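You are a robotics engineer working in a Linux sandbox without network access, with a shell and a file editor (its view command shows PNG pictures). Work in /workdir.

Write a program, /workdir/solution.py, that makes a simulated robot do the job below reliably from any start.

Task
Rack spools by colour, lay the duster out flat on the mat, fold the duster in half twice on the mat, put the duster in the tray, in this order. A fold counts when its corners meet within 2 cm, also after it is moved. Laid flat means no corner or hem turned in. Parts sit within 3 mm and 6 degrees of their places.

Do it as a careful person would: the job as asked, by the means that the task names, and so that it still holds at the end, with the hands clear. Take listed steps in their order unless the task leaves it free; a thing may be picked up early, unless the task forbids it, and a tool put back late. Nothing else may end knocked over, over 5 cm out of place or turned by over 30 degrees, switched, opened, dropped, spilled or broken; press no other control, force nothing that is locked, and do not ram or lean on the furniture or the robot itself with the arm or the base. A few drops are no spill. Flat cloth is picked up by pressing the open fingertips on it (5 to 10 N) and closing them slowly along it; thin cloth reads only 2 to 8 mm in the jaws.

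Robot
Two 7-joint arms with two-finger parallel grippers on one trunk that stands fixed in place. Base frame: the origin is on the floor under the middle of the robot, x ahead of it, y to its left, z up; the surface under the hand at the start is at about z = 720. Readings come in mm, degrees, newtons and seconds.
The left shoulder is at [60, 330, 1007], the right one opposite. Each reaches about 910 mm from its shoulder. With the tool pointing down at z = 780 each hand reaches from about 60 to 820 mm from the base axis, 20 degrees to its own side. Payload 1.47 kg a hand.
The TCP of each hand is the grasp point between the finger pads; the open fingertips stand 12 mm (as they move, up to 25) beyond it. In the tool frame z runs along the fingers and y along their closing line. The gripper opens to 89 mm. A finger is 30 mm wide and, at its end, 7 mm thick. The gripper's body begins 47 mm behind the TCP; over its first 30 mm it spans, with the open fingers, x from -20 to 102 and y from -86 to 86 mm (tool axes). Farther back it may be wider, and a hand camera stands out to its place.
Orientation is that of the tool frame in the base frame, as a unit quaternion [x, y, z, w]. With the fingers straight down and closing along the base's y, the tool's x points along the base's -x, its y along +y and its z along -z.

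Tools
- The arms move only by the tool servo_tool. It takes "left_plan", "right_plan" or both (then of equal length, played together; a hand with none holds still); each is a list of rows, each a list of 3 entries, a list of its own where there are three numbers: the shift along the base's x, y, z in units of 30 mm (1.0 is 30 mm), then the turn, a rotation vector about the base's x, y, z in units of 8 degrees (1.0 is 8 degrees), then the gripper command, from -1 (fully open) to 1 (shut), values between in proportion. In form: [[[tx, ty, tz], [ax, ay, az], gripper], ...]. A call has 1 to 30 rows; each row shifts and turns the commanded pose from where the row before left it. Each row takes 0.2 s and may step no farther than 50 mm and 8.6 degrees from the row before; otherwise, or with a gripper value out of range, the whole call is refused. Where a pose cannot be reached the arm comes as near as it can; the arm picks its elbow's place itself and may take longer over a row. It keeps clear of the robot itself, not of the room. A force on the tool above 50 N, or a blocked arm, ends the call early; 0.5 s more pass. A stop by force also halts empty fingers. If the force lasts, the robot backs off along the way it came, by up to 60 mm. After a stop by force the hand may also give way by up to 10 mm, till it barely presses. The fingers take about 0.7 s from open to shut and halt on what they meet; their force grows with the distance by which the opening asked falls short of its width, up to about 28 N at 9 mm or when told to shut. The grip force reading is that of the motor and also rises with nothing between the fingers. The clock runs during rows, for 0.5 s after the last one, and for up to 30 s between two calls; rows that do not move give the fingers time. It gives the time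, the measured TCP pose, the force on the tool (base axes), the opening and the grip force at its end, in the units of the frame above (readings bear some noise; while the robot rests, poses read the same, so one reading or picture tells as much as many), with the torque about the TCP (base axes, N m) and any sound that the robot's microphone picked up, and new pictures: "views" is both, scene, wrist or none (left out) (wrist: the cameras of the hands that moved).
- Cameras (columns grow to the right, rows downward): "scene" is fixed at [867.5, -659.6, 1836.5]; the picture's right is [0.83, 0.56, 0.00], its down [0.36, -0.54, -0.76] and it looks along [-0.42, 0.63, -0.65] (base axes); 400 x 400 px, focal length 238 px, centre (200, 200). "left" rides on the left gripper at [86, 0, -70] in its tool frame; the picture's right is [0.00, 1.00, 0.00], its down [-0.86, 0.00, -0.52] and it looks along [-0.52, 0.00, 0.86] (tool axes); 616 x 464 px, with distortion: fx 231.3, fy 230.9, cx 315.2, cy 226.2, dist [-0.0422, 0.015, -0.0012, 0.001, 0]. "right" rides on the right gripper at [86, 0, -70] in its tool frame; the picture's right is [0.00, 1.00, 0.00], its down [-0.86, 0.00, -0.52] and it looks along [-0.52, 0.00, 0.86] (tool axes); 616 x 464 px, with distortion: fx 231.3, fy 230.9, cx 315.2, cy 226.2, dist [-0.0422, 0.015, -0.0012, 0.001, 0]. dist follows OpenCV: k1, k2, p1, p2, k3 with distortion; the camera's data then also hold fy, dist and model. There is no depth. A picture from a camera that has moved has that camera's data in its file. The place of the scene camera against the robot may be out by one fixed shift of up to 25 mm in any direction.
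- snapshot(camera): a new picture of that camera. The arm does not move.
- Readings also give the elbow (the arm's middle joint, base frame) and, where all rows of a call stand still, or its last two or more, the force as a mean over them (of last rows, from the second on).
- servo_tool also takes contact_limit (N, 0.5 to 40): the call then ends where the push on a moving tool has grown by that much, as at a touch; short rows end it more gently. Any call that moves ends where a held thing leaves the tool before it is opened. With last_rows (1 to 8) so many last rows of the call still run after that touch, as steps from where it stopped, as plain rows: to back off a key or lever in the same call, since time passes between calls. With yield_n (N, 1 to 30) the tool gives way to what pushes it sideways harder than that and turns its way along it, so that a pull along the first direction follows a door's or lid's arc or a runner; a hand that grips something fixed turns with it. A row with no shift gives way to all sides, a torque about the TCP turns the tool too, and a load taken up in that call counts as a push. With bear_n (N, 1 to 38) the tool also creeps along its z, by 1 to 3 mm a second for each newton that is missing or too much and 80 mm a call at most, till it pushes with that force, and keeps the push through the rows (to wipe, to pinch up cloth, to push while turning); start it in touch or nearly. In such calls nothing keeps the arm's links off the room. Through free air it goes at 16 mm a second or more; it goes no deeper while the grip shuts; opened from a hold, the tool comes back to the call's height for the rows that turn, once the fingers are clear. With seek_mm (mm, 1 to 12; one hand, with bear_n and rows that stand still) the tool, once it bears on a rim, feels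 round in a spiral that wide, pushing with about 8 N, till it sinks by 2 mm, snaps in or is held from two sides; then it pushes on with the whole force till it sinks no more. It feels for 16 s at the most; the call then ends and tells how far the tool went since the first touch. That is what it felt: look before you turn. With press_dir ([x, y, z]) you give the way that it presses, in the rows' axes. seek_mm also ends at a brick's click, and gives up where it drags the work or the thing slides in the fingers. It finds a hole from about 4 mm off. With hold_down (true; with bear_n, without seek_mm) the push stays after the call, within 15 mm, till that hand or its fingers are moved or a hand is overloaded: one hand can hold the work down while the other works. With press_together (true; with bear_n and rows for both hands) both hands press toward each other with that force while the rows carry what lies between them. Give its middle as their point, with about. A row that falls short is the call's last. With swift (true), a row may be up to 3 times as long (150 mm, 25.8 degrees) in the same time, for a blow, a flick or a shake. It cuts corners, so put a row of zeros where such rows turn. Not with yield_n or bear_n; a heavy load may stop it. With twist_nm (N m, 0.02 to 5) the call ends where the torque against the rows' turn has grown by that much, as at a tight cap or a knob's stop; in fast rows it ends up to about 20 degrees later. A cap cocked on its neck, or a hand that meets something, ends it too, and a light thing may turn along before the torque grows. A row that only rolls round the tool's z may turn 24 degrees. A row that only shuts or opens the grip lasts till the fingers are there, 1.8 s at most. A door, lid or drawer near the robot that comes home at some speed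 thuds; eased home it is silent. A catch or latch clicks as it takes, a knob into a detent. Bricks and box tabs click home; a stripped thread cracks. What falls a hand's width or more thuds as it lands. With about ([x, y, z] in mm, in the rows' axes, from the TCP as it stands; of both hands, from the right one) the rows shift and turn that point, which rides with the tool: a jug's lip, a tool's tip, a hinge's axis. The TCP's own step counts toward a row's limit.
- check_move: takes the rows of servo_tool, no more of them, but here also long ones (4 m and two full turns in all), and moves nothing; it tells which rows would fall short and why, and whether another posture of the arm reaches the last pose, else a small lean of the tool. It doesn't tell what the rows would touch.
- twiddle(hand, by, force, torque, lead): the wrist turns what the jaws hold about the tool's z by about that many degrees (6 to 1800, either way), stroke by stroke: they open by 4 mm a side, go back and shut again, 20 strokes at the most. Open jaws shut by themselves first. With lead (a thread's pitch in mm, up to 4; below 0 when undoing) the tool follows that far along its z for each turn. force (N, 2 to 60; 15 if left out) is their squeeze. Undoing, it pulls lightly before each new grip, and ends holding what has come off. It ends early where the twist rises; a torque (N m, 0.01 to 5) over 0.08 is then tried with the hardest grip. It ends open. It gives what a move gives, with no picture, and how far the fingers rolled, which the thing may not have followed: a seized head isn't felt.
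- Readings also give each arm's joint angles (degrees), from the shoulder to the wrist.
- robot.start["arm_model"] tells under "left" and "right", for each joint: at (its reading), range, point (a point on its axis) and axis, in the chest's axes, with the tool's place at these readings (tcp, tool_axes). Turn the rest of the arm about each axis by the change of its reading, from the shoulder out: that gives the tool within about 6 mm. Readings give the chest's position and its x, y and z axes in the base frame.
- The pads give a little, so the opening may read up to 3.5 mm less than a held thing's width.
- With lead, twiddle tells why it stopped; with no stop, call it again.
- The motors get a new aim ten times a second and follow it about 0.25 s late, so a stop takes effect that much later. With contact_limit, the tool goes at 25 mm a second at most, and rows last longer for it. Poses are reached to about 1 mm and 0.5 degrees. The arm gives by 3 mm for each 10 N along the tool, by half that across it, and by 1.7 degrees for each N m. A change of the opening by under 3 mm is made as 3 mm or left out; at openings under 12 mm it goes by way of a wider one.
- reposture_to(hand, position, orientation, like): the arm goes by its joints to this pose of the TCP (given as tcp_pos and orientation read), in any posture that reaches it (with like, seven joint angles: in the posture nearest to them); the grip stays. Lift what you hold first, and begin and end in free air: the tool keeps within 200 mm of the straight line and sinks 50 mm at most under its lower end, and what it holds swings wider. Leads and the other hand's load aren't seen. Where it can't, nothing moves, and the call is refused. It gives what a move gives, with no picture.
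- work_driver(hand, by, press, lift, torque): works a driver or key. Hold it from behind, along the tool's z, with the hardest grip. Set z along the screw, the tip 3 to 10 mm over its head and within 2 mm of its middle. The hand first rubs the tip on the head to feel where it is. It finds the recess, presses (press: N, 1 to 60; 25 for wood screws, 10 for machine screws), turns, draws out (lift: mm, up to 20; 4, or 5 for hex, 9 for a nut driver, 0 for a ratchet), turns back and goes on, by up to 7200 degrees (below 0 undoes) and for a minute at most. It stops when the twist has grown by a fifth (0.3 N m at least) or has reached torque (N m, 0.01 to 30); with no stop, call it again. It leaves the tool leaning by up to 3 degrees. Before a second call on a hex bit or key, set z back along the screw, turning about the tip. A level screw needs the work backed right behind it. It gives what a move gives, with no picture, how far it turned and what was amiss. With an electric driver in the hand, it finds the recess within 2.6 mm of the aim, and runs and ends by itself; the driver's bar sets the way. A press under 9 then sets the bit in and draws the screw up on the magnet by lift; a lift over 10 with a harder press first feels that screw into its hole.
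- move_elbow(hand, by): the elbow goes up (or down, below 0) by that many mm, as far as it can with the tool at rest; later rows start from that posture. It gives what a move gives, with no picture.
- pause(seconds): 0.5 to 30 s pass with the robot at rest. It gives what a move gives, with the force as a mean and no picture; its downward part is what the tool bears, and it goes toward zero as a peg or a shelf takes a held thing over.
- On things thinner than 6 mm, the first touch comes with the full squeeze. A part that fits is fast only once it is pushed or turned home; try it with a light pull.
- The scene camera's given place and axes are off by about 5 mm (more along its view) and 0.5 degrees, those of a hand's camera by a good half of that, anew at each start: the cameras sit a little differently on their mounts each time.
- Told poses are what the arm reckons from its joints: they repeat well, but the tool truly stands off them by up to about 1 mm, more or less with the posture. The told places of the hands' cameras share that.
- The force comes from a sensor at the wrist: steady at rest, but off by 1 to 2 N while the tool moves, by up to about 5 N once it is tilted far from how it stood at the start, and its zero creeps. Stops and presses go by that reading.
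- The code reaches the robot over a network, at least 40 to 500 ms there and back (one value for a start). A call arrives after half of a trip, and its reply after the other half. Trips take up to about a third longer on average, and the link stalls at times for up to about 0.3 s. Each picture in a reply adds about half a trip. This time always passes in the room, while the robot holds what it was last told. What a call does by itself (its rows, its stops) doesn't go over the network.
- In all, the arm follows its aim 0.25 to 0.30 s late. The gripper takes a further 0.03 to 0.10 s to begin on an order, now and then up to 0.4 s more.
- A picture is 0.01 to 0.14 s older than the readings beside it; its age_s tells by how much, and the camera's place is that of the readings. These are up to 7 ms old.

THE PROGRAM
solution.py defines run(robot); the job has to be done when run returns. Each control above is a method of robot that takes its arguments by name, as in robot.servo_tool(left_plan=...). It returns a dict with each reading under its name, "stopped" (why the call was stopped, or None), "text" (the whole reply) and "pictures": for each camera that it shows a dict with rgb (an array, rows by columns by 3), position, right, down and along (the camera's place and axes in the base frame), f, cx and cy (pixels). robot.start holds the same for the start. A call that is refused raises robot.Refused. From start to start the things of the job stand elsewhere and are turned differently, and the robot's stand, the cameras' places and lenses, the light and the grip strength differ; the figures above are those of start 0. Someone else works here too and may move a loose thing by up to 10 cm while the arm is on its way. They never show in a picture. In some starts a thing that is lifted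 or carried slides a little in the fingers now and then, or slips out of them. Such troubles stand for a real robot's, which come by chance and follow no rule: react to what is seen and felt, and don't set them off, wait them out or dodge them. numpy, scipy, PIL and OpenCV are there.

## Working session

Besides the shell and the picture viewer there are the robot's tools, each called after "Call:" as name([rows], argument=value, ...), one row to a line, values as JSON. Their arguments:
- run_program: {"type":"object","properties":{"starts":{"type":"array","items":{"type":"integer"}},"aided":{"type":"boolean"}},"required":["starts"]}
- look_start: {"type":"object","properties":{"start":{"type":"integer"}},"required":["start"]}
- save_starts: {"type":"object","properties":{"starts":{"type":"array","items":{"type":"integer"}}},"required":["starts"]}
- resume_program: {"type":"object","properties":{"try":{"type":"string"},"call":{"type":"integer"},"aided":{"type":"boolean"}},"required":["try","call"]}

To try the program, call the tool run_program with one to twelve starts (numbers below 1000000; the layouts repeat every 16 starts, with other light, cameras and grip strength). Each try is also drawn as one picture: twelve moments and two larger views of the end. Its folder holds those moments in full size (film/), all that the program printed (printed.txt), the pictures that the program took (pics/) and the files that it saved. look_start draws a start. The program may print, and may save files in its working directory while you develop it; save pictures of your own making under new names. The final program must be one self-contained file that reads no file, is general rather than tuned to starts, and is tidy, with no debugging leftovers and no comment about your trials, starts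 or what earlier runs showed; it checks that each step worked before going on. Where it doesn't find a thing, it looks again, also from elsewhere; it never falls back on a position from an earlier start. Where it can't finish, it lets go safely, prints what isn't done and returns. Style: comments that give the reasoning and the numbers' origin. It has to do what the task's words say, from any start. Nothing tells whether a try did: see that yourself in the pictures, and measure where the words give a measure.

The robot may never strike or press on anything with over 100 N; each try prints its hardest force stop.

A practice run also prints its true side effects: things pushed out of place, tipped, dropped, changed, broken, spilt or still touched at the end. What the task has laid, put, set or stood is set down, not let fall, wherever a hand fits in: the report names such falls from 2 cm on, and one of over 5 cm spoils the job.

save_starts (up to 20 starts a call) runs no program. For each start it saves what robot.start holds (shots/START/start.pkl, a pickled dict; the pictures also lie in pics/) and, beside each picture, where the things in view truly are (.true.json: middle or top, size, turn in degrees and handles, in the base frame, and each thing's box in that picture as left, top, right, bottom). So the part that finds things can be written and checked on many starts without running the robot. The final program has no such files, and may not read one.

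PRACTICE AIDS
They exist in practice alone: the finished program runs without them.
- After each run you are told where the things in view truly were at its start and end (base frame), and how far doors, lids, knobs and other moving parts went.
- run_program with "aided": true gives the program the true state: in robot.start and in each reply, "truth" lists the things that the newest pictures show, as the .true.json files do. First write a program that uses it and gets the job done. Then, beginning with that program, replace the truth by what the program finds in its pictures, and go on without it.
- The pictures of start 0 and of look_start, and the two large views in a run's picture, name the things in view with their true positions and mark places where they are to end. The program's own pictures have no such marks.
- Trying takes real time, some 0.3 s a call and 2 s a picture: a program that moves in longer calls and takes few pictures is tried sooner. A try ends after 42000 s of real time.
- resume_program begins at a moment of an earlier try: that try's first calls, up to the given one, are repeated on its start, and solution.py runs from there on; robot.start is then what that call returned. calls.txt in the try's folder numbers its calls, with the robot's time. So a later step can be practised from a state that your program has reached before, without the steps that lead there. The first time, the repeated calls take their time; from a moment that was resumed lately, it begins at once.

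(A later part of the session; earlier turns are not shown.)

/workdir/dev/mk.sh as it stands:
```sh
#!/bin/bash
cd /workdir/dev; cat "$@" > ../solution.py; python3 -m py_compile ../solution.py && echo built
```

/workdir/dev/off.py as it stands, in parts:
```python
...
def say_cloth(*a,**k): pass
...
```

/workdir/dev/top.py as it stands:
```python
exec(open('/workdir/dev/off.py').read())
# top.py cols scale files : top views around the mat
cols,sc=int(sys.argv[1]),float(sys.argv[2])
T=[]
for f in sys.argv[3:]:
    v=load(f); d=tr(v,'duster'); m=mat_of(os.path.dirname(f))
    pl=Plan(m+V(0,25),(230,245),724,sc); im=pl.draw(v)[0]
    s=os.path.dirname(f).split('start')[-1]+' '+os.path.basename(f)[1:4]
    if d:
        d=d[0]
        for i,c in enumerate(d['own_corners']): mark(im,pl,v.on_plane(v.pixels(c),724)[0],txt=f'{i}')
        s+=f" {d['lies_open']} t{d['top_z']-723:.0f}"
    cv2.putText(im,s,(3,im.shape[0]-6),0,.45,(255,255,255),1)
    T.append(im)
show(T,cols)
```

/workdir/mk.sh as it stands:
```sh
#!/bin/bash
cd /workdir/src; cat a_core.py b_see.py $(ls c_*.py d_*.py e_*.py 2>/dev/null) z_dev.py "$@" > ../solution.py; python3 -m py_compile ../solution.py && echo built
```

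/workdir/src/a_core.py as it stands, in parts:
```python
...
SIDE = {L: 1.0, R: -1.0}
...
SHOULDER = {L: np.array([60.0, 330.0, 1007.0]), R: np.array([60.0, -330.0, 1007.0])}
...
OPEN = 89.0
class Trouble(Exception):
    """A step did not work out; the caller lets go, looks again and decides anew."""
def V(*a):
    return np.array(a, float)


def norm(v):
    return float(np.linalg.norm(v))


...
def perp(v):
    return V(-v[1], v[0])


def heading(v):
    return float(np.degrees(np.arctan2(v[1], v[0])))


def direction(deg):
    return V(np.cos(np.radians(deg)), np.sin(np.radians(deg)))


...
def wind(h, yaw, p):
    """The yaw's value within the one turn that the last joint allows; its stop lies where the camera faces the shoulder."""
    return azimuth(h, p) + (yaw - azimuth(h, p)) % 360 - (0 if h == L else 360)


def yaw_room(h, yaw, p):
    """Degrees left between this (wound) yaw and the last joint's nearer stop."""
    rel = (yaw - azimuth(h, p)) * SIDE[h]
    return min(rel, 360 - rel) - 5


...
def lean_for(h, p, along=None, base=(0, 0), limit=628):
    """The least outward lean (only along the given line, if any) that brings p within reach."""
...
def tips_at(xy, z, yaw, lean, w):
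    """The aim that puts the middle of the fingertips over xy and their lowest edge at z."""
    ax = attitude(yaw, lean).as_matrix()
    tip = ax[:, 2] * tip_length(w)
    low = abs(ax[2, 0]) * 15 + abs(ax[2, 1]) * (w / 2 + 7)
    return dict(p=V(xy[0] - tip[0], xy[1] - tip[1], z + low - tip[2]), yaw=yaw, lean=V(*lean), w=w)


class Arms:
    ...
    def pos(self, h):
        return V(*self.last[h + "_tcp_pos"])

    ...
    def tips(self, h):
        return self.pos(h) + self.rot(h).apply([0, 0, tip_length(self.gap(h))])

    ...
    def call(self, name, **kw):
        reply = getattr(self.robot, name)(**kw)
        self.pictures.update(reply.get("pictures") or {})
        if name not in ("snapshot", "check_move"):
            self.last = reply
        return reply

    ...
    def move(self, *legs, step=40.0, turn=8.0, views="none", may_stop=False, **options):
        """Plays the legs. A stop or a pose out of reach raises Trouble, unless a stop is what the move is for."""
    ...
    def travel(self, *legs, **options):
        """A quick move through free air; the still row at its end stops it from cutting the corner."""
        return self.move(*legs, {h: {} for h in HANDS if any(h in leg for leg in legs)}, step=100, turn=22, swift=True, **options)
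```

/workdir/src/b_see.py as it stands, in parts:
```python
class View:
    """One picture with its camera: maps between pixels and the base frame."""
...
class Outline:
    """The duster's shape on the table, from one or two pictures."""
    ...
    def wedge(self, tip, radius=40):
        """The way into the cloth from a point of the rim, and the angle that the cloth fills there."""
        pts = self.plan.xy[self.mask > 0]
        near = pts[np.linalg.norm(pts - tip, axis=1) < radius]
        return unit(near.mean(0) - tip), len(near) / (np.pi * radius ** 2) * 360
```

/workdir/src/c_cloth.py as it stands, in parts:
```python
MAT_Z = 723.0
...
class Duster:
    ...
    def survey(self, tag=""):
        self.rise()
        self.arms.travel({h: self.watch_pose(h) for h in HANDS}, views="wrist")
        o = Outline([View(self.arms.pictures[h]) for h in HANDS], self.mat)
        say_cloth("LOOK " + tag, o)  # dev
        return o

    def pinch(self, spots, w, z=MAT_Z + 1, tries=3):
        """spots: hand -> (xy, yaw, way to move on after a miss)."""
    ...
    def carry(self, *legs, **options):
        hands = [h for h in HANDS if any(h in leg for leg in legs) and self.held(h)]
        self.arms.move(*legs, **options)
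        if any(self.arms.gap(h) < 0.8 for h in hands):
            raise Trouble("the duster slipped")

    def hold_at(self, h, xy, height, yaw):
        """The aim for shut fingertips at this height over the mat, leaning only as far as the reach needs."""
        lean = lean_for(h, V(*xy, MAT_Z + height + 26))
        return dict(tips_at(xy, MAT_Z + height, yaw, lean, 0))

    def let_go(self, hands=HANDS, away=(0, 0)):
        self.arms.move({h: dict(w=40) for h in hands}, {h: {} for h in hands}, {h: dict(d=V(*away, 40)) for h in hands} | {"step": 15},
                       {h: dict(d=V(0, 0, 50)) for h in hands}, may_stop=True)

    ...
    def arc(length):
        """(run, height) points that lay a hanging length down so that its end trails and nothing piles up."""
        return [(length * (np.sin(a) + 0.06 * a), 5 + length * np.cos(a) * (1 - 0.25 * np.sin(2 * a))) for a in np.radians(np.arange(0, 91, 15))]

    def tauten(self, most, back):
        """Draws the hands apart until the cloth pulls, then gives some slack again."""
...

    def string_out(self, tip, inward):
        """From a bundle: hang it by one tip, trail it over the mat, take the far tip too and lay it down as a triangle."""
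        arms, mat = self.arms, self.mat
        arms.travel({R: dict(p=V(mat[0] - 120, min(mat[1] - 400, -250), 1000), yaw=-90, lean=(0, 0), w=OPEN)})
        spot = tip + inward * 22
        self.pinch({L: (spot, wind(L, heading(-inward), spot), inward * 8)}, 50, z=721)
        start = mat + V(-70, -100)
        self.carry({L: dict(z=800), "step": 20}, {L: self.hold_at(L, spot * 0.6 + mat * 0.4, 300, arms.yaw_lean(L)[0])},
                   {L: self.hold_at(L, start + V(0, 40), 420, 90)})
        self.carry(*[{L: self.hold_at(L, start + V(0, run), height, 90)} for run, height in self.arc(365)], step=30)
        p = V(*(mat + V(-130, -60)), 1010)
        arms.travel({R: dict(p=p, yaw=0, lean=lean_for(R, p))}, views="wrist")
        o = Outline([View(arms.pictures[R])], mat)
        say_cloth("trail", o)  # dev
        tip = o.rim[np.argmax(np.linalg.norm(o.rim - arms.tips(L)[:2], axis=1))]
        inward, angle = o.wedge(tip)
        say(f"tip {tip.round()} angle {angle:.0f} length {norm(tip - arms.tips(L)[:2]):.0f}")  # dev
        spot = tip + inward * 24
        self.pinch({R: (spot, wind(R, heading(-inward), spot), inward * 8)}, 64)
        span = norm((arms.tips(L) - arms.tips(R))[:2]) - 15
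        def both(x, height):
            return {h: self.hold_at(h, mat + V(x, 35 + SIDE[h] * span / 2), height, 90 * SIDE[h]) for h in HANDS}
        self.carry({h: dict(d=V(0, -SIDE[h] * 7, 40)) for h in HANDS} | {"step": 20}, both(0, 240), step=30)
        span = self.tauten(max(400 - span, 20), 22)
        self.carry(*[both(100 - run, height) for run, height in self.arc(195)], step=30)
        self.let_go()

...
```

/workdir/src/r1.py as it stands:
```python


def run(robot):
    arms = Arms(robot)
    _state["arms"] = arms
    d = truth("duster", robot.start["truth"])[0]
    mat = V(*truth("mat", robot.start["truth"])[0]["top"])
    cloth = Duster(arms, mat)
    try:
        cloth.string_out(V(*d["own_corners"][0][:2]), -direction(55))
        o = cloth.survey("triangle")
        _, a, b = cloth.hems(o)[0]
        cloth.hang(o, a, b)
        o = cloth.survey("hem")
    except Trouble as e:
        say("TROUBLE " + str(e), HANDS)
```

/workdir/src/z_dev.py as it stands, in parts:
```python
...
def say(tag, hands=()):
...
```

View /workdir/dev/v/a.png

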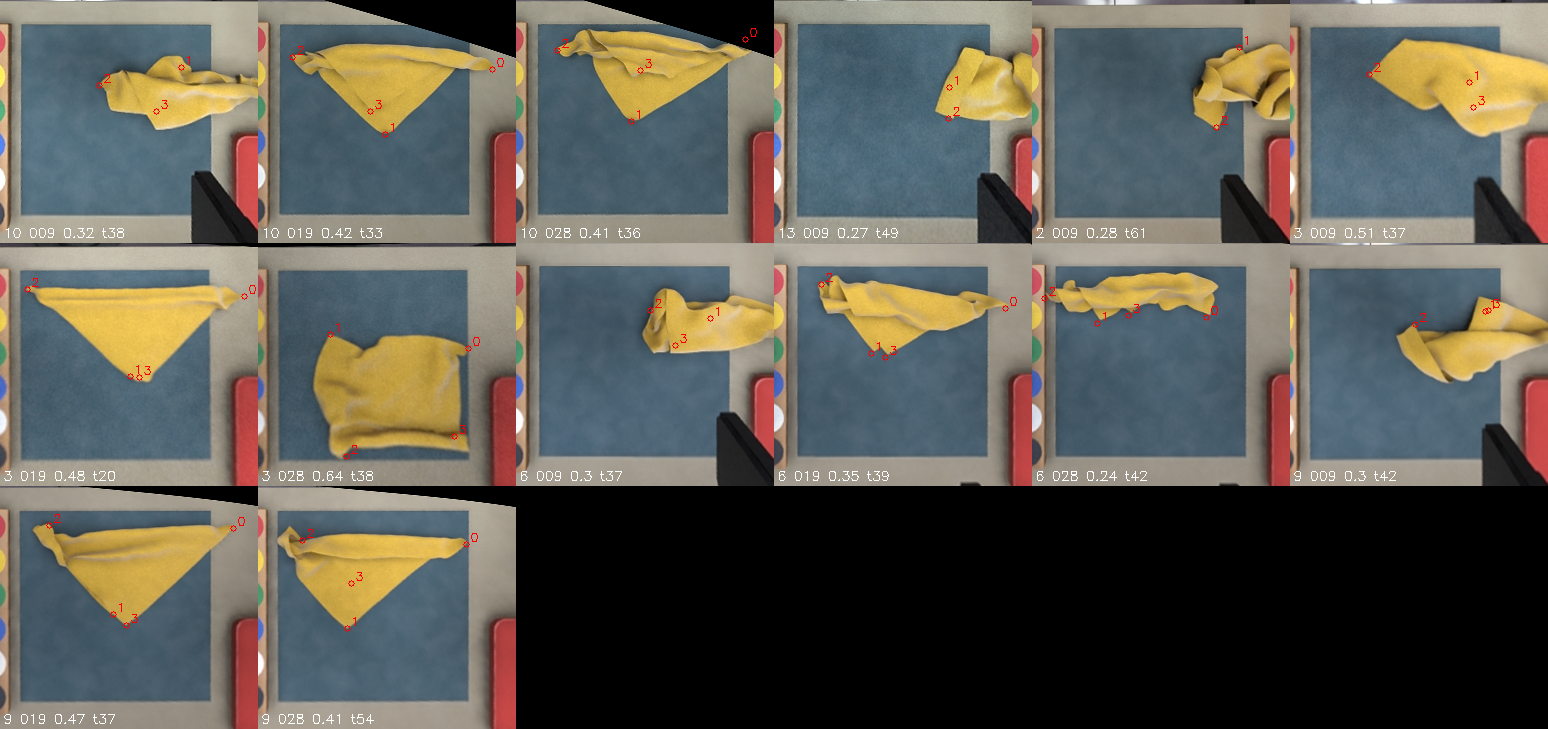

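```bash
cd /workdir && python3 - <<'EOF'
s=open('src/c_cloth.py').read()
i=s.index('    def string_out(')
s=s[:i]+'''    def glance(self, h, tag=""):
        """The outline as one hand sees it while the other keeps hold."""
        if self.arms.pos(h)[2] < 825:
            self.arms.move({h: dict(z=835)})
        p = V(*(self.mat + V(-70, 70 * SIDE[h])), 1030)
        self.arms.travel({h: dict(p=p, yaw=0, lean=lean_for(h, p), w=OPEN)}, views="wrist")
        o = Outline([View(self.arms.pictures[h])], self.mat)
        say_cloth(tag, o)  # dev
        return o

    def drag(self, strokes, force=3.0):
        """strokes: hand -> (from, to, yaw). Shut fingertips press lightly and take the top layer along; they slip once it is taut."""
        def aim(h, end, height):
            a, b, yaw = strokes[h]
            far = max((a, b), key=lambda q: norm(q - SHOULDER[h][:2]))
            return tips_at((a, b)[end], MAT_Z + height, yaw, lean_for(h, V(*far, 750), limit=632), 0)
        self.arms.travel({h: aim(h, 0, 90) for h in strokes})
        self.arms.move({h: aim(h, 0, 25) for h in strokes}, {h: aim(h, 0, 2) for h in strokes} | {"step": 8})
        self.arms.move({h: {} for h in strokes} | {"rows": 3}, {h: dict(d=V(*(s[1] - s[0]), 0)) for h, s in strokes.items()} | {"step": 12}, bear_n=force)
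        say("drag", strokes)  # dev
        self.arms.move({h: dict(d=V(0, 0, 90)) for h in strokes})

    def trail(self, tip, inward, z):
        """Hangs the duster from the left hand by one tip and trails it over the mat; gives the far tip, which then is a corner."""
        arms, mat = self.arms, self.mat
        arms.travel({R: dict(p=V(mat[0] - 120, min(mat[1] - 400, -250), 1000), yaw=-90, lean=(0, 0), w=OPEN)})
        spot = tip + inward * 21
        yaw = max((wind(L, heading(inward * s), spot) for s in (1, -1)), key=lambda y: yaw_room(L, y, spot) + (y > 180) * 40)
        self.pinch({L: (spot, yaw, inward * 6)}, 40, z=z)
        start = mat + V(-70, -100)
        lay_yaw = 270 if yaw > 150 else 90
        self.carry({L: dict(z=800), "step": 20}, {L: self.hold_at(L, spot * 0.6 + mat * 0.4, 300, yaw)},
                   {L: self.hold_at(L, start + V(0, 40), 420, lay_yaw)})
        self.carry(*[{L: self.hold_at(L, start + V(0, run), height, lay_yaw)} for run, height in self.arc(350)], step=30)
        o = self.glance(R, "trail")
        tip = o.rim[np.argmax(np.linalg.norm(o.rim - arms.tips(L)[:2], axis=1))]
        say(f"tip {tip.round()} angle {o.wedge(tip)[1]:.0f} length {norm(tip - arms.tips(L)[:2]):.0f}")  # dev
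        return tip, o.wedge(tip)[0], lay_yaw

    def open_up(self, tip, inward):
        arms, mat = self.arms, self.mat
        for k in range(3):
            tip, inward, left_yaw = self.trail(tip, inward, 721 if k == 0 else 724)
            if norm(tip - arms.tips(L)[:2]) > 275:
                break
            self.let_go([L])
        else:
            raise Trouble("the duster stays bunched")
        spot = tip + inward * 22
        self.pinch({R: (spot, wind(R, heading(-inward), spot), inward * 8)}, 56)
        span = norm((arms.tips(L) - arms.tips(R))[:2]) - 15
        yaw = {L: left_yaw, R: -90}
        def both(x, height):
            return {h: self.hold_at(h, mat + V(x, 35 + SIDE[h] * span / 2), height, yaw[h]) for h in HANDS}
        self.carry({h: dict(d=V(0, -SIDE[h] * 7, 40)) for h in HANDS} | {"step": 20}, both(0, 240), step=30)
        span = self.tauten(max(400 - span, 20), 25)
        self.carry(*[both(80 - run, height) for run, height in self.arc(195)], step=30)
        self.let_go([R])

        o = self.glance(R, "triangle")
        apex = o.rim[np.argmax(o.rim[:, 0])]
        inward = o.wedge(apex, 70)[0]
        self.drag({R: (apex + inward * 95, apex + inward * 25, 0)})
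        o = self.glance(R, "drawn")
        apex = o.rim[np.argmax(o.rim @ -inward)]
        inward = o.wedge(apex)[0]
        spot = apex + inward * 24
        yaw[R] = heading(-inward)
        self.pinch({R: (spot, yaw[R], inward * 6)}, 44)
        edge = (arms.tips(L) - arms.tips(R))[:2]
        middle = (arms.tips(L) + arms.tips(R))[:2] / 2
        span, turn = norm(edge) - 10, 90 - heading(edge)
        def both(xy, height, part, pitch):
            across = direction(90 - turn * (1 - part))
            aims = {}
            for h in HANDS:
                at = xy + across * SIDE[h] * span / 2
                lean = lean_for(h, V(*at, MAT_Z + height + 26), base=-perp(across) * pitch)
                aims[h] = tips_at(at, MAT_Z + height, yaw[h] + (180 * SIDE[h] * 0 + turn) * part, lean, 0)
            return aims
        start = mat + V(-130, 15)
        start[0] = max(start[0], 440)
        self.carry(both(middle, 60, 0, 5) | {"step": 20}, both((middle + start) / 2, 200, 0.5, PITCH * 0.6), both(start + V(40, 0), 310, 1, PITCH), step=30)
        span = self.tauten(max(290 - span, 20), 12)
        arms.call("snapshot", camera="scene"); say_cloth("hanging")  # dev
        self.carry(*[both(start + V(run, 0), height, 1, PITCH * height / 270) for run, height in self.arc(265)], step=30)
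        self.let_go()


PITCH = 60
'''
open('src/c_cloth.py','w').write(s)
s=open('src/r1.py').read()
i=s.index('        cloth.string_out'); j=s.index('    except')
s=s[:i]+'''        cloth.open_up(V(*d["own_corners"][0][:2]), -direction(55))
        o = cloth.survey("open")
'''+s[j:]
open('src/r1.py','w').write(s)
EOF
./mk.sh r1.py
```

```text
built
```

Call:
run_program(starts=[2,3,6,9,10,13], aided=true)

```text
start 2: the program ran to its end; ended at 102 s after 35 calls; force stops 0; side effects: none; picture: runs/039_start2/film.png
truly, at the start (base frame, mm): spool middle [562.0, -565.0, 746.0], turned 124.0 degrees; spool middle [540.0, -404.0, 746.0], turned 77.0 degrees; spool middle [751.0, -514.0, 746.0], turned 25.0 degrees; spool middle [634.0, -402.0, 746.0], turned 117.0 degrees; spool middle [551.0, -484.0, 746.0], turned 31.0 degrees; spool middle [758.0, -404.0, 746.0], turned -158.0 degrees; duster middle [507.0, 302.0, 739.0], its own corners [[547.0, 394.0, 721.0], [494.0, 308.0, 721.0], [549.0, 285.0, 727.0], [549.0, 359.0, 721.0]], 28% lying open; mat top [650.0, -75.0, 723.0], turned -90.0 degrees; duster tray top [780.0, 250.0, 724.0], turned -90.0 degrees
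truly, at the end (base frame, mm): spool middle [562.0, -565.0, 746.0], turned 124.0 degrees; spool middle [540.0, -404.0, 746.0], turned 77.0 degrees; spool middle [751.0, -514.0, 746.0], turned 25.0 degrees; spool middle [634.0, -402.0, 746.0], turned 117.0 degrees; spool middle [551.0, -484.0, 746.0], turned 31.0 degrees; spool middle [758.0, -404.0, 746.0], turned -158.0 degrees; duster middle [685.0, -66.0, 725.0], its own corners [[823.0, 82.0, 732.0], [542.0, 51.0, 734.0], [552.0, -211.0, 724.0], [825.0, -185.0, 728.0]], 95% lying open; mat top [650.0, -75.0, 723.0], turned -90.0 degrees; duster tray top [780.0, 250.0, 724.0], turned -90.0 degrees; spool rack middle [655.0, -305.0, 749.0], turned -90.0 degrees; tray middle [780.0, 250.0, 731.0], turned -90.0 degrees

start 3: the program ran to its end; ended at 107 s after 39 calls; force stops 0; side effects: none; picture: runs/039_start3/film.png
truly, at the start (base frame, mm): spool middle [563.0, -403.0, 746.0], turned -93.0 degrees; spool middle [347.0, -368.0, 746.0], turned 15.0 degrees; spool middle [748.0, -323.0, 746.0], turned -6.0 degrees; spool middle [472.0, -347.0, 746.0], turned -165.0 degrees; spool middle [420.0, -489.0, 746.0], turned -128.0 degrees; spool middle [665.0, -339.0, 746.0], turned 116.0 degrees; duster middle [406.0, 361.0, 737.0], its own corners [[440.0, 469.0, 721.0], [406.0, 383.0, 720.0], [395.0, 326.0, 755.0], [460.0, 416.0, 721.0]], 24% lying open; mat top [500.0, -25.0, 723.0], turned -90.0 degrees; duster tray top [630.0, 300.0, 724.0], turned -90.0 degrees; tray middle [630.0, 300.0, 731.0], turned -90.0 degrees; blue shorts middle [504.0, -798.0, 740.0], its own corners (two of the hem, then the upper outer ends) [[566.0, -874.0, 751.0], [466.0, -805.0, 721.0],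 [569.0, -786.0, 722.0], [542.0, -893.0, 730.0]], the middle of its top edge [614.0, -854.0, 723.0], 25% lying open
truly, at the end (base frame, mm): spool middle [563.0, -403.0, 746.0], turned -93.0 degrees; spool middle [347.0, -368.0, 746.0], turned 15.0 degrees; spool middle [748.0, -323.0, 746.0], turned -6.0 degrees; spool middle [472.0, -347.0, 746.0], turned -165.0 degrees; spool middle [420.0, -489.0, 746.0], turned -128.0 degrees; spool middle [665.0, -339.0, 746.0], turned 116.0 degrees; duster middle [611.0, -30.0, 724.0], its own corners [[740.0, 122.0, 731.0], [458.0, 77.0, 724.0], [487.0, -193.0, 724.0], [774.0, -135.0, 723.0]], 95% lying open; mat top [500.0, -25.0, 723.0], turned -90.0 degrees; duster tray top [630.0, 300.0, 724.0], turned -90.0 degrees; spool rack middle [505.0, -255.0, 749.0], turned -90.0 degrees; tray middle [630.0, 300.0, 731.0], turned -90.0 degrees

start 6: the program ran to its end; ended at 90 s after 35 calls; force stops 0; side effects: none; picture: runs/039_start6/film.png
truly, at the start (base frame, mm): spool middle [538.0, -297.0, 746.0], turned 76.0 degrees; spool middle [386.0, -131.0, 746.0], turned 117.0 degrees; spool middle [701.0, -138.0, 746.0], turned -4.0 degrees; spool middle [538.0, -93.0, 746.0], turned -4.0 degrees; spool middle [434.0, -238.0, 746.0], turned 172.0 degrees; spool middle [615.0, -104.0, 746.0], turned -5.0 degrees; duster middle [411.0, 517.0, 736.0], its own corners [[448.0, 635.0, 721.0], [405.0, 545.0, 721.0], [372.0, 500.0, 722.0], [468.0, 520.0, 721.0]], 27% lying open; mat top [550.0, 225.0, 723.0], turned -90.0 degrees; duster tray top [680.0, 550.0, 724.0], turned -90.0 degrees; spool rack middle [555.0, -5.0, 749.0], turned -90.0 degrees; tray middle [680.0, 550.0, 731.0],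 turned -90.0 degrees
truly, at the end (base frame, mm): spool middle [538.0, -297.0, 746.0], turned 76.0 degrees; spool middle [386.0, -131.0, 746.0], turned 117.0 degrees; spool middle [701.0, -138.0, 746.0], turned -4.0 degrees; spool middle [538.0, -93.0, 746.0], turned -4.0 degrees; spool middle [434.0, -238.0, 746.0], turned 172.0 degrees; spool middle [615.0, -104.0, 746.0], turned -5.0 degrees; duster middle [624.0, 216.0, 728.0], its own corners [[745.0, 361.0, 734.0], [467.0, 313.0, 724.0], [511.0, 84.0, 725.0], [760.0, 155.0, 724.0]], 82% lying open; mat top [550.0, 225.0, 723.0], turned -90.0 degrees; duster tray top [680.0, 550.0, 724.0], turned -90.0 degrees; spool rack middle [555.0, -5.0, 749.0], turned -90.0 degrees; tray middle [680.0, 550.0, 731.0], turned -90.0 degrees

start 9: the program ran to its end; ended at 109 s after 39 calls; force stops 0; side effects: none; picture: runs/039_start9/film.png
truly, at the start (base frame, mm): spool middle [570.0, -417.0, 746.0], turned -19.0 degrees; spool middle [474.0, -346.0, 746.0], turned -55.0 degrees; spool middle [717.0, -467.0, 746.0], turned -45.0 degrees; spool middle [600.0, -326.0, 746.0], turned -2.0 degrees; spool middle [454.0, -445.0, 746.0], turned 10.0 degrees; spool middle [667.0, -346.0, 746.0], turned 19.0 degrees; duster middle [468.0, 258.0, 735.0], its own corners [[476.0, 380.0, 721.0], [443.0, 270.0, 721.0], [436.0, 210.0, 731.0], [517.0, 299.0, 721.0]], 33% lying open; mat top [600.0, -25.0, 723.0], turned -90.0 degrees; duster tray top [730.0, 300.0, 724.0], turned -90.0 degrees; blue shorts middle [604.0, -798.0, 740.0], its own corners (two of the hem, then the upper outer ends) [[666.0, -874.0, 751.0], [566.0, -805.0, 721.0], [669.0, -786.0, 722.0], [642.0, -893.0, 730.0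]], the middle of its top edge [714.0, -854.0, 723.0], 25% lying open; tray middle [730.0, 300.0, 731.0], turned -90.0 degrees
truly, at the end (base frame, mm): spool middle [570.0, -417.0, 746.0], turned -19.0 degrees; spool middle [474.0, -346.0, 746.0], turned -55.0 degrees; spool middle [717.0, -467.0, 746.0], turned -45.0 degrees; spool middle [600.0, -326.0, 746.0], turned -2.0 degrees; spool middle [454.0, -445.0, 746.0], turned 10.0 degrees; spool middle [667.0, -346.0, 746.0], turned 19.0 degrees; duster middle [654.0, -28.0, 730.0], its own corners [[773.0, 115.0, 746.0], [497.0, 73.0, 724.0], [574.0, -182.0, 724.0], [775.0, -137.0, 725.0]], 78% lying open; mat top [600.0, -25.0, 723.0], turned -90.0 degrees; duster tray top [730.0, 300.0, 724.0], turned -90.0 degrees; spool rack middle [605.0, -255.0, 749.0], turned -90.0 degrees; tray middle [730.0, 300.0, 731.0], turned -90.0 degrees

start 10: the program ran to its end; ended at 102 s after 39 calls; force stops 0; side effects: none; picture: runs/039_start10/film.png
truly, at the start (base frame, mm): spool middle [609.0, -655.0, 746.0], turned 136.0 degrees; spool middle [555.0, -522.0, 746.0], turned 24.0 degrees; spool middle [749.0, -522.0, 746.0], turned -54.0 degrees; spool middle [621.0, -441.0, 746.0], turned -47.0 degrees; spool middle [431.0, -492.0, 746.0], turned 68.0 degrees; spool middle [746.0, -436.0, 746.0], turned -6.0 degrees; duster middle [477.0, 170.0, 737.0], its own corners [[490.0, 282.0, 721.0], [451.0, 180.0, 721.0], [462.0, 145.0, 766.0], [538.0, 214.0, 721.0]], 27% lying open; mat top [600.0, -125.0, 723.0], turned -90.0 degrees; duster tray top [730.0, 200.0, 724.0], turned -90.0 degrees; spool rack middle [605.0, -355.0, 749.0], turned -90.0 degrees; tray middle [730.0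, 200.0, 731.0], turned -90.0 degrees
truly, at the end (base frame, mm): spool middle [609.0, -655.0, 746.0], turned 136.0 degrees; spool middle [555.0, -522.0, 746.0], turned 24.0 degrees; spool middle [749.0, -522.0, 746.0], turned -54.0 degrees; spool middle [621.0, -441.0, 746.0], turned -47.0 degrees; spool middle [431.0, -492.0, 746.0], turned 68.0 degrees; spool middle [746.0, -436.0, 746.0], turned -6.0 degrees; duster middle [664.0, -131.0, 729.0], its own corners [[772.0, 18.0, 747.0], [496.0, -47.0, 724.0], [608.0, -293.0, 727.0], [794.0, -200.0, 726.0]], 78% lying open; mat top [600.0, -125.0, 723.0], turned -90.0 degrees; duster tray top [730.0, 200.0, 724.0], turned -90.0 degrees; spool rack middle [605.0, -355.0, 749.0], turned -90.0 degrees; tray middle [730.0, 200.0, 731.0], turned -90.0 degrees

start 13: the program ran to its end; ended at 126 s after 44 calls; force stops 0; side effects: none; picture: runs/039_start13/film.png
truly, at the start (base frame, mm): spool middle [540.0, -363.0, 746.0], turned 7.0 degrees; spool middle [358.0, -316.0, 746.0], turned 118.0 degrees; spool middle [572.0, -438.0, 746.0], turned -66.0 degrees; spool middle [498.0, -274.0, 746.0], turned -142.0 degrees; spool middle [447.0, -437.0, 746.0], turned -47.0 degrees; spool middle [586.0, -250.0, 746.0], turned 7.0 degrees; duster middle [414.0, 389.0, 736.0], its own corners [[478.0, 479.0, 721.0], [427.0, 399.0, 721.0], [417.0, 363.0, 734.0], [473.0, 433.0, 721.0]], 29% lying open; mat top [550.0, 75.0, 723.0], turned -90.0 degrees; duster tray top [680.0, 400.0, 724.0], turned -90.0 degrees; spool rack middle [555.0, -155.0, 749.0], turned -90.0 degrees; tray middle [680.0, 400.0, 731.0], turned -90.0 degrees
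truly, at the end (base frame, mm): spool middle [540.0, -363.0, 746.0], turned 7.0 degrees; spool middle [358.0, -316.0, 746.0], turned 118.0 degrees; spool middle [572.0, -438.0, 746.0], turned -66.0 degrees; spool middle [498.0, -274.0, 746.0], turned -142.0 degrees; spool middle [447.0, -437.0, 746.0], turned -47.0 degrees; spool middle [586.0, -250.0, 746.0], turned 7.0 degrees; duster middle [635.0, 110.0, 724.0], its own corners [[529.0, 265.0, 721.0], [809.0, 200.0, 723.0], [747.0, -48.0, 724.0], [465.0, 14.0, 736.0]], 93% lying open; mat top [550.0, 75.0, 723.0], turned -90.0 degrees; duster tray top [680.0, 400.0, 724.0], turned -90.0 degrees; spool rack middle [555.0, -155.0, 749.0], turned -90.0 degrees; tray middle [680.0, 400.0, 731.0], turned -90.0 degrees
```

```bash
cd /workdir && for r in runs/039*; do echo == $r; grep -v "changed by as much" $r/log.txt | sed 's/ F\[[^]]*\]//g' | cut -c1-170; done; python3 dev/top.py 6 1.9 $(for r in runs/039*; do ls $r/p[0-9]*_right.png | tail -4; done)
```

```text
== runs/039_start10
[6 t=14] pinch w40 | l [479, 264, 746] y235 l0,-0 g2.0
[9 t=26] trail area 29.8 open 0.4 top 757 [[529,177,745],[502,-42,724],[451,-181,724],[558,-24,734]]
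[9 t=26] tip [ 466. -191.] angle 90 length 354
[13 t=35] pinch w56 | r [472, -169, 748] y-109 l0,-0 g13.2
[15 t=42] taut | l [600, 99, 989] y270 l0,-0 g2.0 | r [601, -282, 988] y-90 l0,0 g12.8
[19 t=51] triangle area 36.4 open 0.48 top 755 [[467,107,746],[641,-107,730],[435,-269,731],[602,-103,725]]
[22 t=57] drag | r [614, -106, 749] y-0 l-0,0 g0.0
[24 t=60] drawn area 35.8 open 0.47 top 747 [[467,107,746],[641,-107,730],[450,-268,747],[640,-73,724]]
[28 t=72] pinch w44 | r [614, -100, 749] y-17 l1,0 g0.4
[32 t=84] pinch w49 | r [609, -97, 749] y-17 l-0,0 g2.8
[34 t=90] taut | l [487, 7, 1059] y233 l60,0 g2.0 | r [486, -229, 1053] y-54 l60,-0 g2.4
[36 t=91] hanging open 0.17 top 1065 [[501,17,1065],[512,-39,780],[508,-299,839],[545,-230,1035]]
[39 t=102] LOOK open area 60.0 open 0.78 top 759 [[772,18,747],[496,-47,724],[608,-293,727],[794,-200,726]]
== runs/039_start13
[6 t=16] pinch w40 | l [468, 461, 747] y235 l-0,0 g2.7
[9 t=29] trail area 22.3 open 0.28 top 766 [[478,375,747],[427,120,726],[506,170,724],[475,345,720]]
[9 t=29] tip [422. 132.] angle 80 length 234
[15 t=43] pinch w40 | l [432, 150, 749] y252 l0,-0 g1.6
[18 t=54] trail area 28.7 open 0.39 top 759 [[526,179,746],[468,325,740],[492,124,739],[412,60,733]]
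[18 t=54] tip [405.  71.] angle 112 length 296
[22 t=67] pinch w56 | r [412, 93, 749] y-103 l0,0 g2.4
[24 t=75] taut | l [550, 274, 988] y270 l-0,-0 g1.6 | r [550, -55, 985] y-90 l-0,-0 g1.9
[28 t=85] triangle area 47.2 open 0.59 top 747 [[492,124,724],[421,227,739],[613,112,724],[415,-62,735]]
[31 t=91] drag | r [582, 122, 748] y0 l-0,-0 g0.0
[33 t=94] drawn area 49.6 open 0.61 top 746 [[492,124,724],[420,227,739],[625,118,724],[409,-62,735]]
[37 t=107] pinch w44 | r [598, 127, 749] y-4 l0,-0 g1.9
[39 t=114] taut | l [458, 207, 1059] y217 l60,-0 g1.6 | r [456, -25, 1054] y-57 l60,0 g1.9
[41 t=115] hanging open 0.12 top 1065 [[445,264,837],[453,182,1026],[484,-45,1055],[468,16,773]]
[44 t=126] LOOK open area 69.0 open 0.93 top 736 [[529,265,721],[809,200,723],[747,-48,724],[465,14,736]]
== runs/039_start2
[6 t=18] pinch w40 | l [538, 376, 746] y235 l-0,0 g1.9
[9 t=31] trail area 34.4 open 0.46 top 760 [[580,215,742],[616,-24,724],[569,-69,735],[599,24,723]]
[9 t=31] tip [ 560. -112.] angle 120 length 322
[13 t=45] pinch w56 | r [561, -89, 749] y-90 l-0,0 g3.5
[15 t=52] taut | l [651, 132, 989] y270 l0,-0 g1.9 | r [649, -213, 986] y-90 l0,-0 g2.9
[19 t=61] triangle area 36.5 open 0.49 top 742 [[517,134,739],[709,-61,724],[488,-184,733],[654,-76,731]]
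[22 t=67] drag | r [682, -55, 748] y-0 l-0,1 g0.0
[24 t=70] drawn area 35.3 open 0.46 top 746 [[517,135,740],[710,-62,724],[497,-186,746],[700,-46,729]]
[28 t=84] pinch w44 | r [689, -55, 749] y6 l0,0 g1.9
[30 t=90] taut | l [537, 68, 1059] y226 l60,0 g1.9 | r [535, -191, 1054] y-39 l59,-0 g1.9
[32 t=91] hanging open 0.15 top 1060 [[557,74,1060],[566,52,774],[547,-211,797],[574,-185,1040]]
[35 t=102] LOOK open area 75.9 open 0.95 top 747 [[823,82,732],[542,51,734],[552,-211,724],[825,-185,728]]
== runs/039_start3
[6 t=17] pinch w40 | l [430, 451, 746] y235 l0,1 g2.0
[9 t=30] trail area 23.2 open 0.32 top 751 [[430,275,739],[492,0,734],[456,-112,724],[488,25,732]]
[9 t=30] tip [ 459. -111.] angle 84 length 370
[13 t=43] pinch w56 | r [458, -88, 748] y-87 l0,0 g2.5
[15 t=49] taut | l [500, 209, 989] y270 l0,0 g2.0 | r [500, -190, 986] y-90 l0,-0 g2.8
[19 t=58] triangle area 30.1 open 0.4 top 748 [[368,215,736],[500,-27,736],[370,-194,735],[498,-2,732]]
[22 t=64] drag | r [480, -23, 749] y0 l-0,0 g0.0
[24 t=67] drawn area 32.5 open 0.45 top 745 [[367,214,736],[507,-26,729],[378,-192,737],[535,26,729]]
[28 t=78] pinch w44 | r [513, 22, 749] y5 l0,0 g0.3
[32 t=90] pinch w49 | r [507, 21, 749] y6 l-0,0 g1.7
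[34 t=96] taut | l [457, 108, 1059] y231 l60,-0 g2.0 | r [455, -128, 1056] y-33 l60,-0 g1.1
[36 t=97] hanging open 0.12 top 1070 [[479,116,1059],[491,75,771],[482,-187,799],[497,-135,1070]]
[39 t=107] LOOK open area 74.4 open 0.95 top 735 [[740,122,731],[458,77,724],[487,-193,724],[774,-135,723]]
== runs/039_start6
[6 t=15] pinch w40 | l [437, 619, 746] y235 l0,0 g2.0
[9 t=26] trail area 23.2 open 0.32 top 768 [[480,528,740],[455,340,724],[502,245,738],[456,357,733]]
[9 t=26] tip [522. 215.] angle 129 length 296
[13 t=34] pinch w56 | r [522, 236, 751] y-82 l-0,8 g3.2
[15 t=41] taut | l [551, 427, 989] y270 l0,-0 g2.0 | r [545, 89, 983] y-90 l2,3 g2.8
[19 t=50] triangle area 37.7 open 0.49 top 756 [[417,436,741],[535,190,724],[439,139,748],[587,254,736]]
[22 t=56] drag | r [556, 253, 752] y0 l12,13 g0.0
[24 t=59] drawn area 40.4 open 0.52 top 750 [[417,436,741],[537,189,724],[465,139,747],[593,257,734]]
[28 t=72] pinch w44 | r [558, 267, 753] y3 l30,2 g2.0
[30 t=78] taut | l [456, 350, 1060] y224 l60,0 g2.0 | r [457, 128, 1054] y-43 l60,0 g1.6
[32 t=79] hanging open 0.17 top 1065 [[476,359,1065],[503,319,778],[476,93,803],[512,168,1024]]
[35 t=90] LOOK open area 61.8 open 0.82 top 759 [[745,361,734],[467,313,724],[511,84,725],[760,155,724]]
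== runs/039_start9
[6 t=18] pinch w40 | l [466, 362, 746] y235 l0,-0 g1.9
[9 t=30] trail area 26.3 open 0.36 top 762 [[530,281,741],[494,57,724],[504,-26,724],[545,32,724]]
[9 t=30] tip [483. -57.] angle 83 length 318
[13 t=39] pinch w56 | r [498, -40, 750] y-121 l0,-0 g8.4
[15 t=47] taut | l [600, 191, 989] y270 l0,-0 g1.9 | r [598, -167, 983] y-90 l-0,0 g2.8
[19 t=56] triangle area 30.1 open 0.4 top 757 [[466,201,742],[608,-32,724],[454,-143,724],[583,-26,731]]
[22 t=63] drag | r [580, -31, 749] y0 l-0,0 g0.0
[24 t=66] drawn area 36.4 open 0.47 top 754 [[466,201,742],[609,-31,724],[444,-142,724],[635,1,728]]
[28 t=78] pinch w44 | r [612, -2, 749] y3 l0,0 g1.2
[32 t=90] pinch w49 | r [606, 0, 749] y3 l0,0 g2.5
[34 t=96] taut | l [487, 101, 1060] y231 l60,-0 g1.9 | r [485, -123, 1056] y-35 l60,0 g1.9
[36 t=97] hanging open 0.16 top 1067 [[504,113,1065],[518,76,780],[491,-160,815],[530,-132,1067]]
[39 t=108] LOOK open area 59.2 open 0.78 top 763 [[773,115,746],[497,73,724],[574,-182,724],[775,-137,725]]
```

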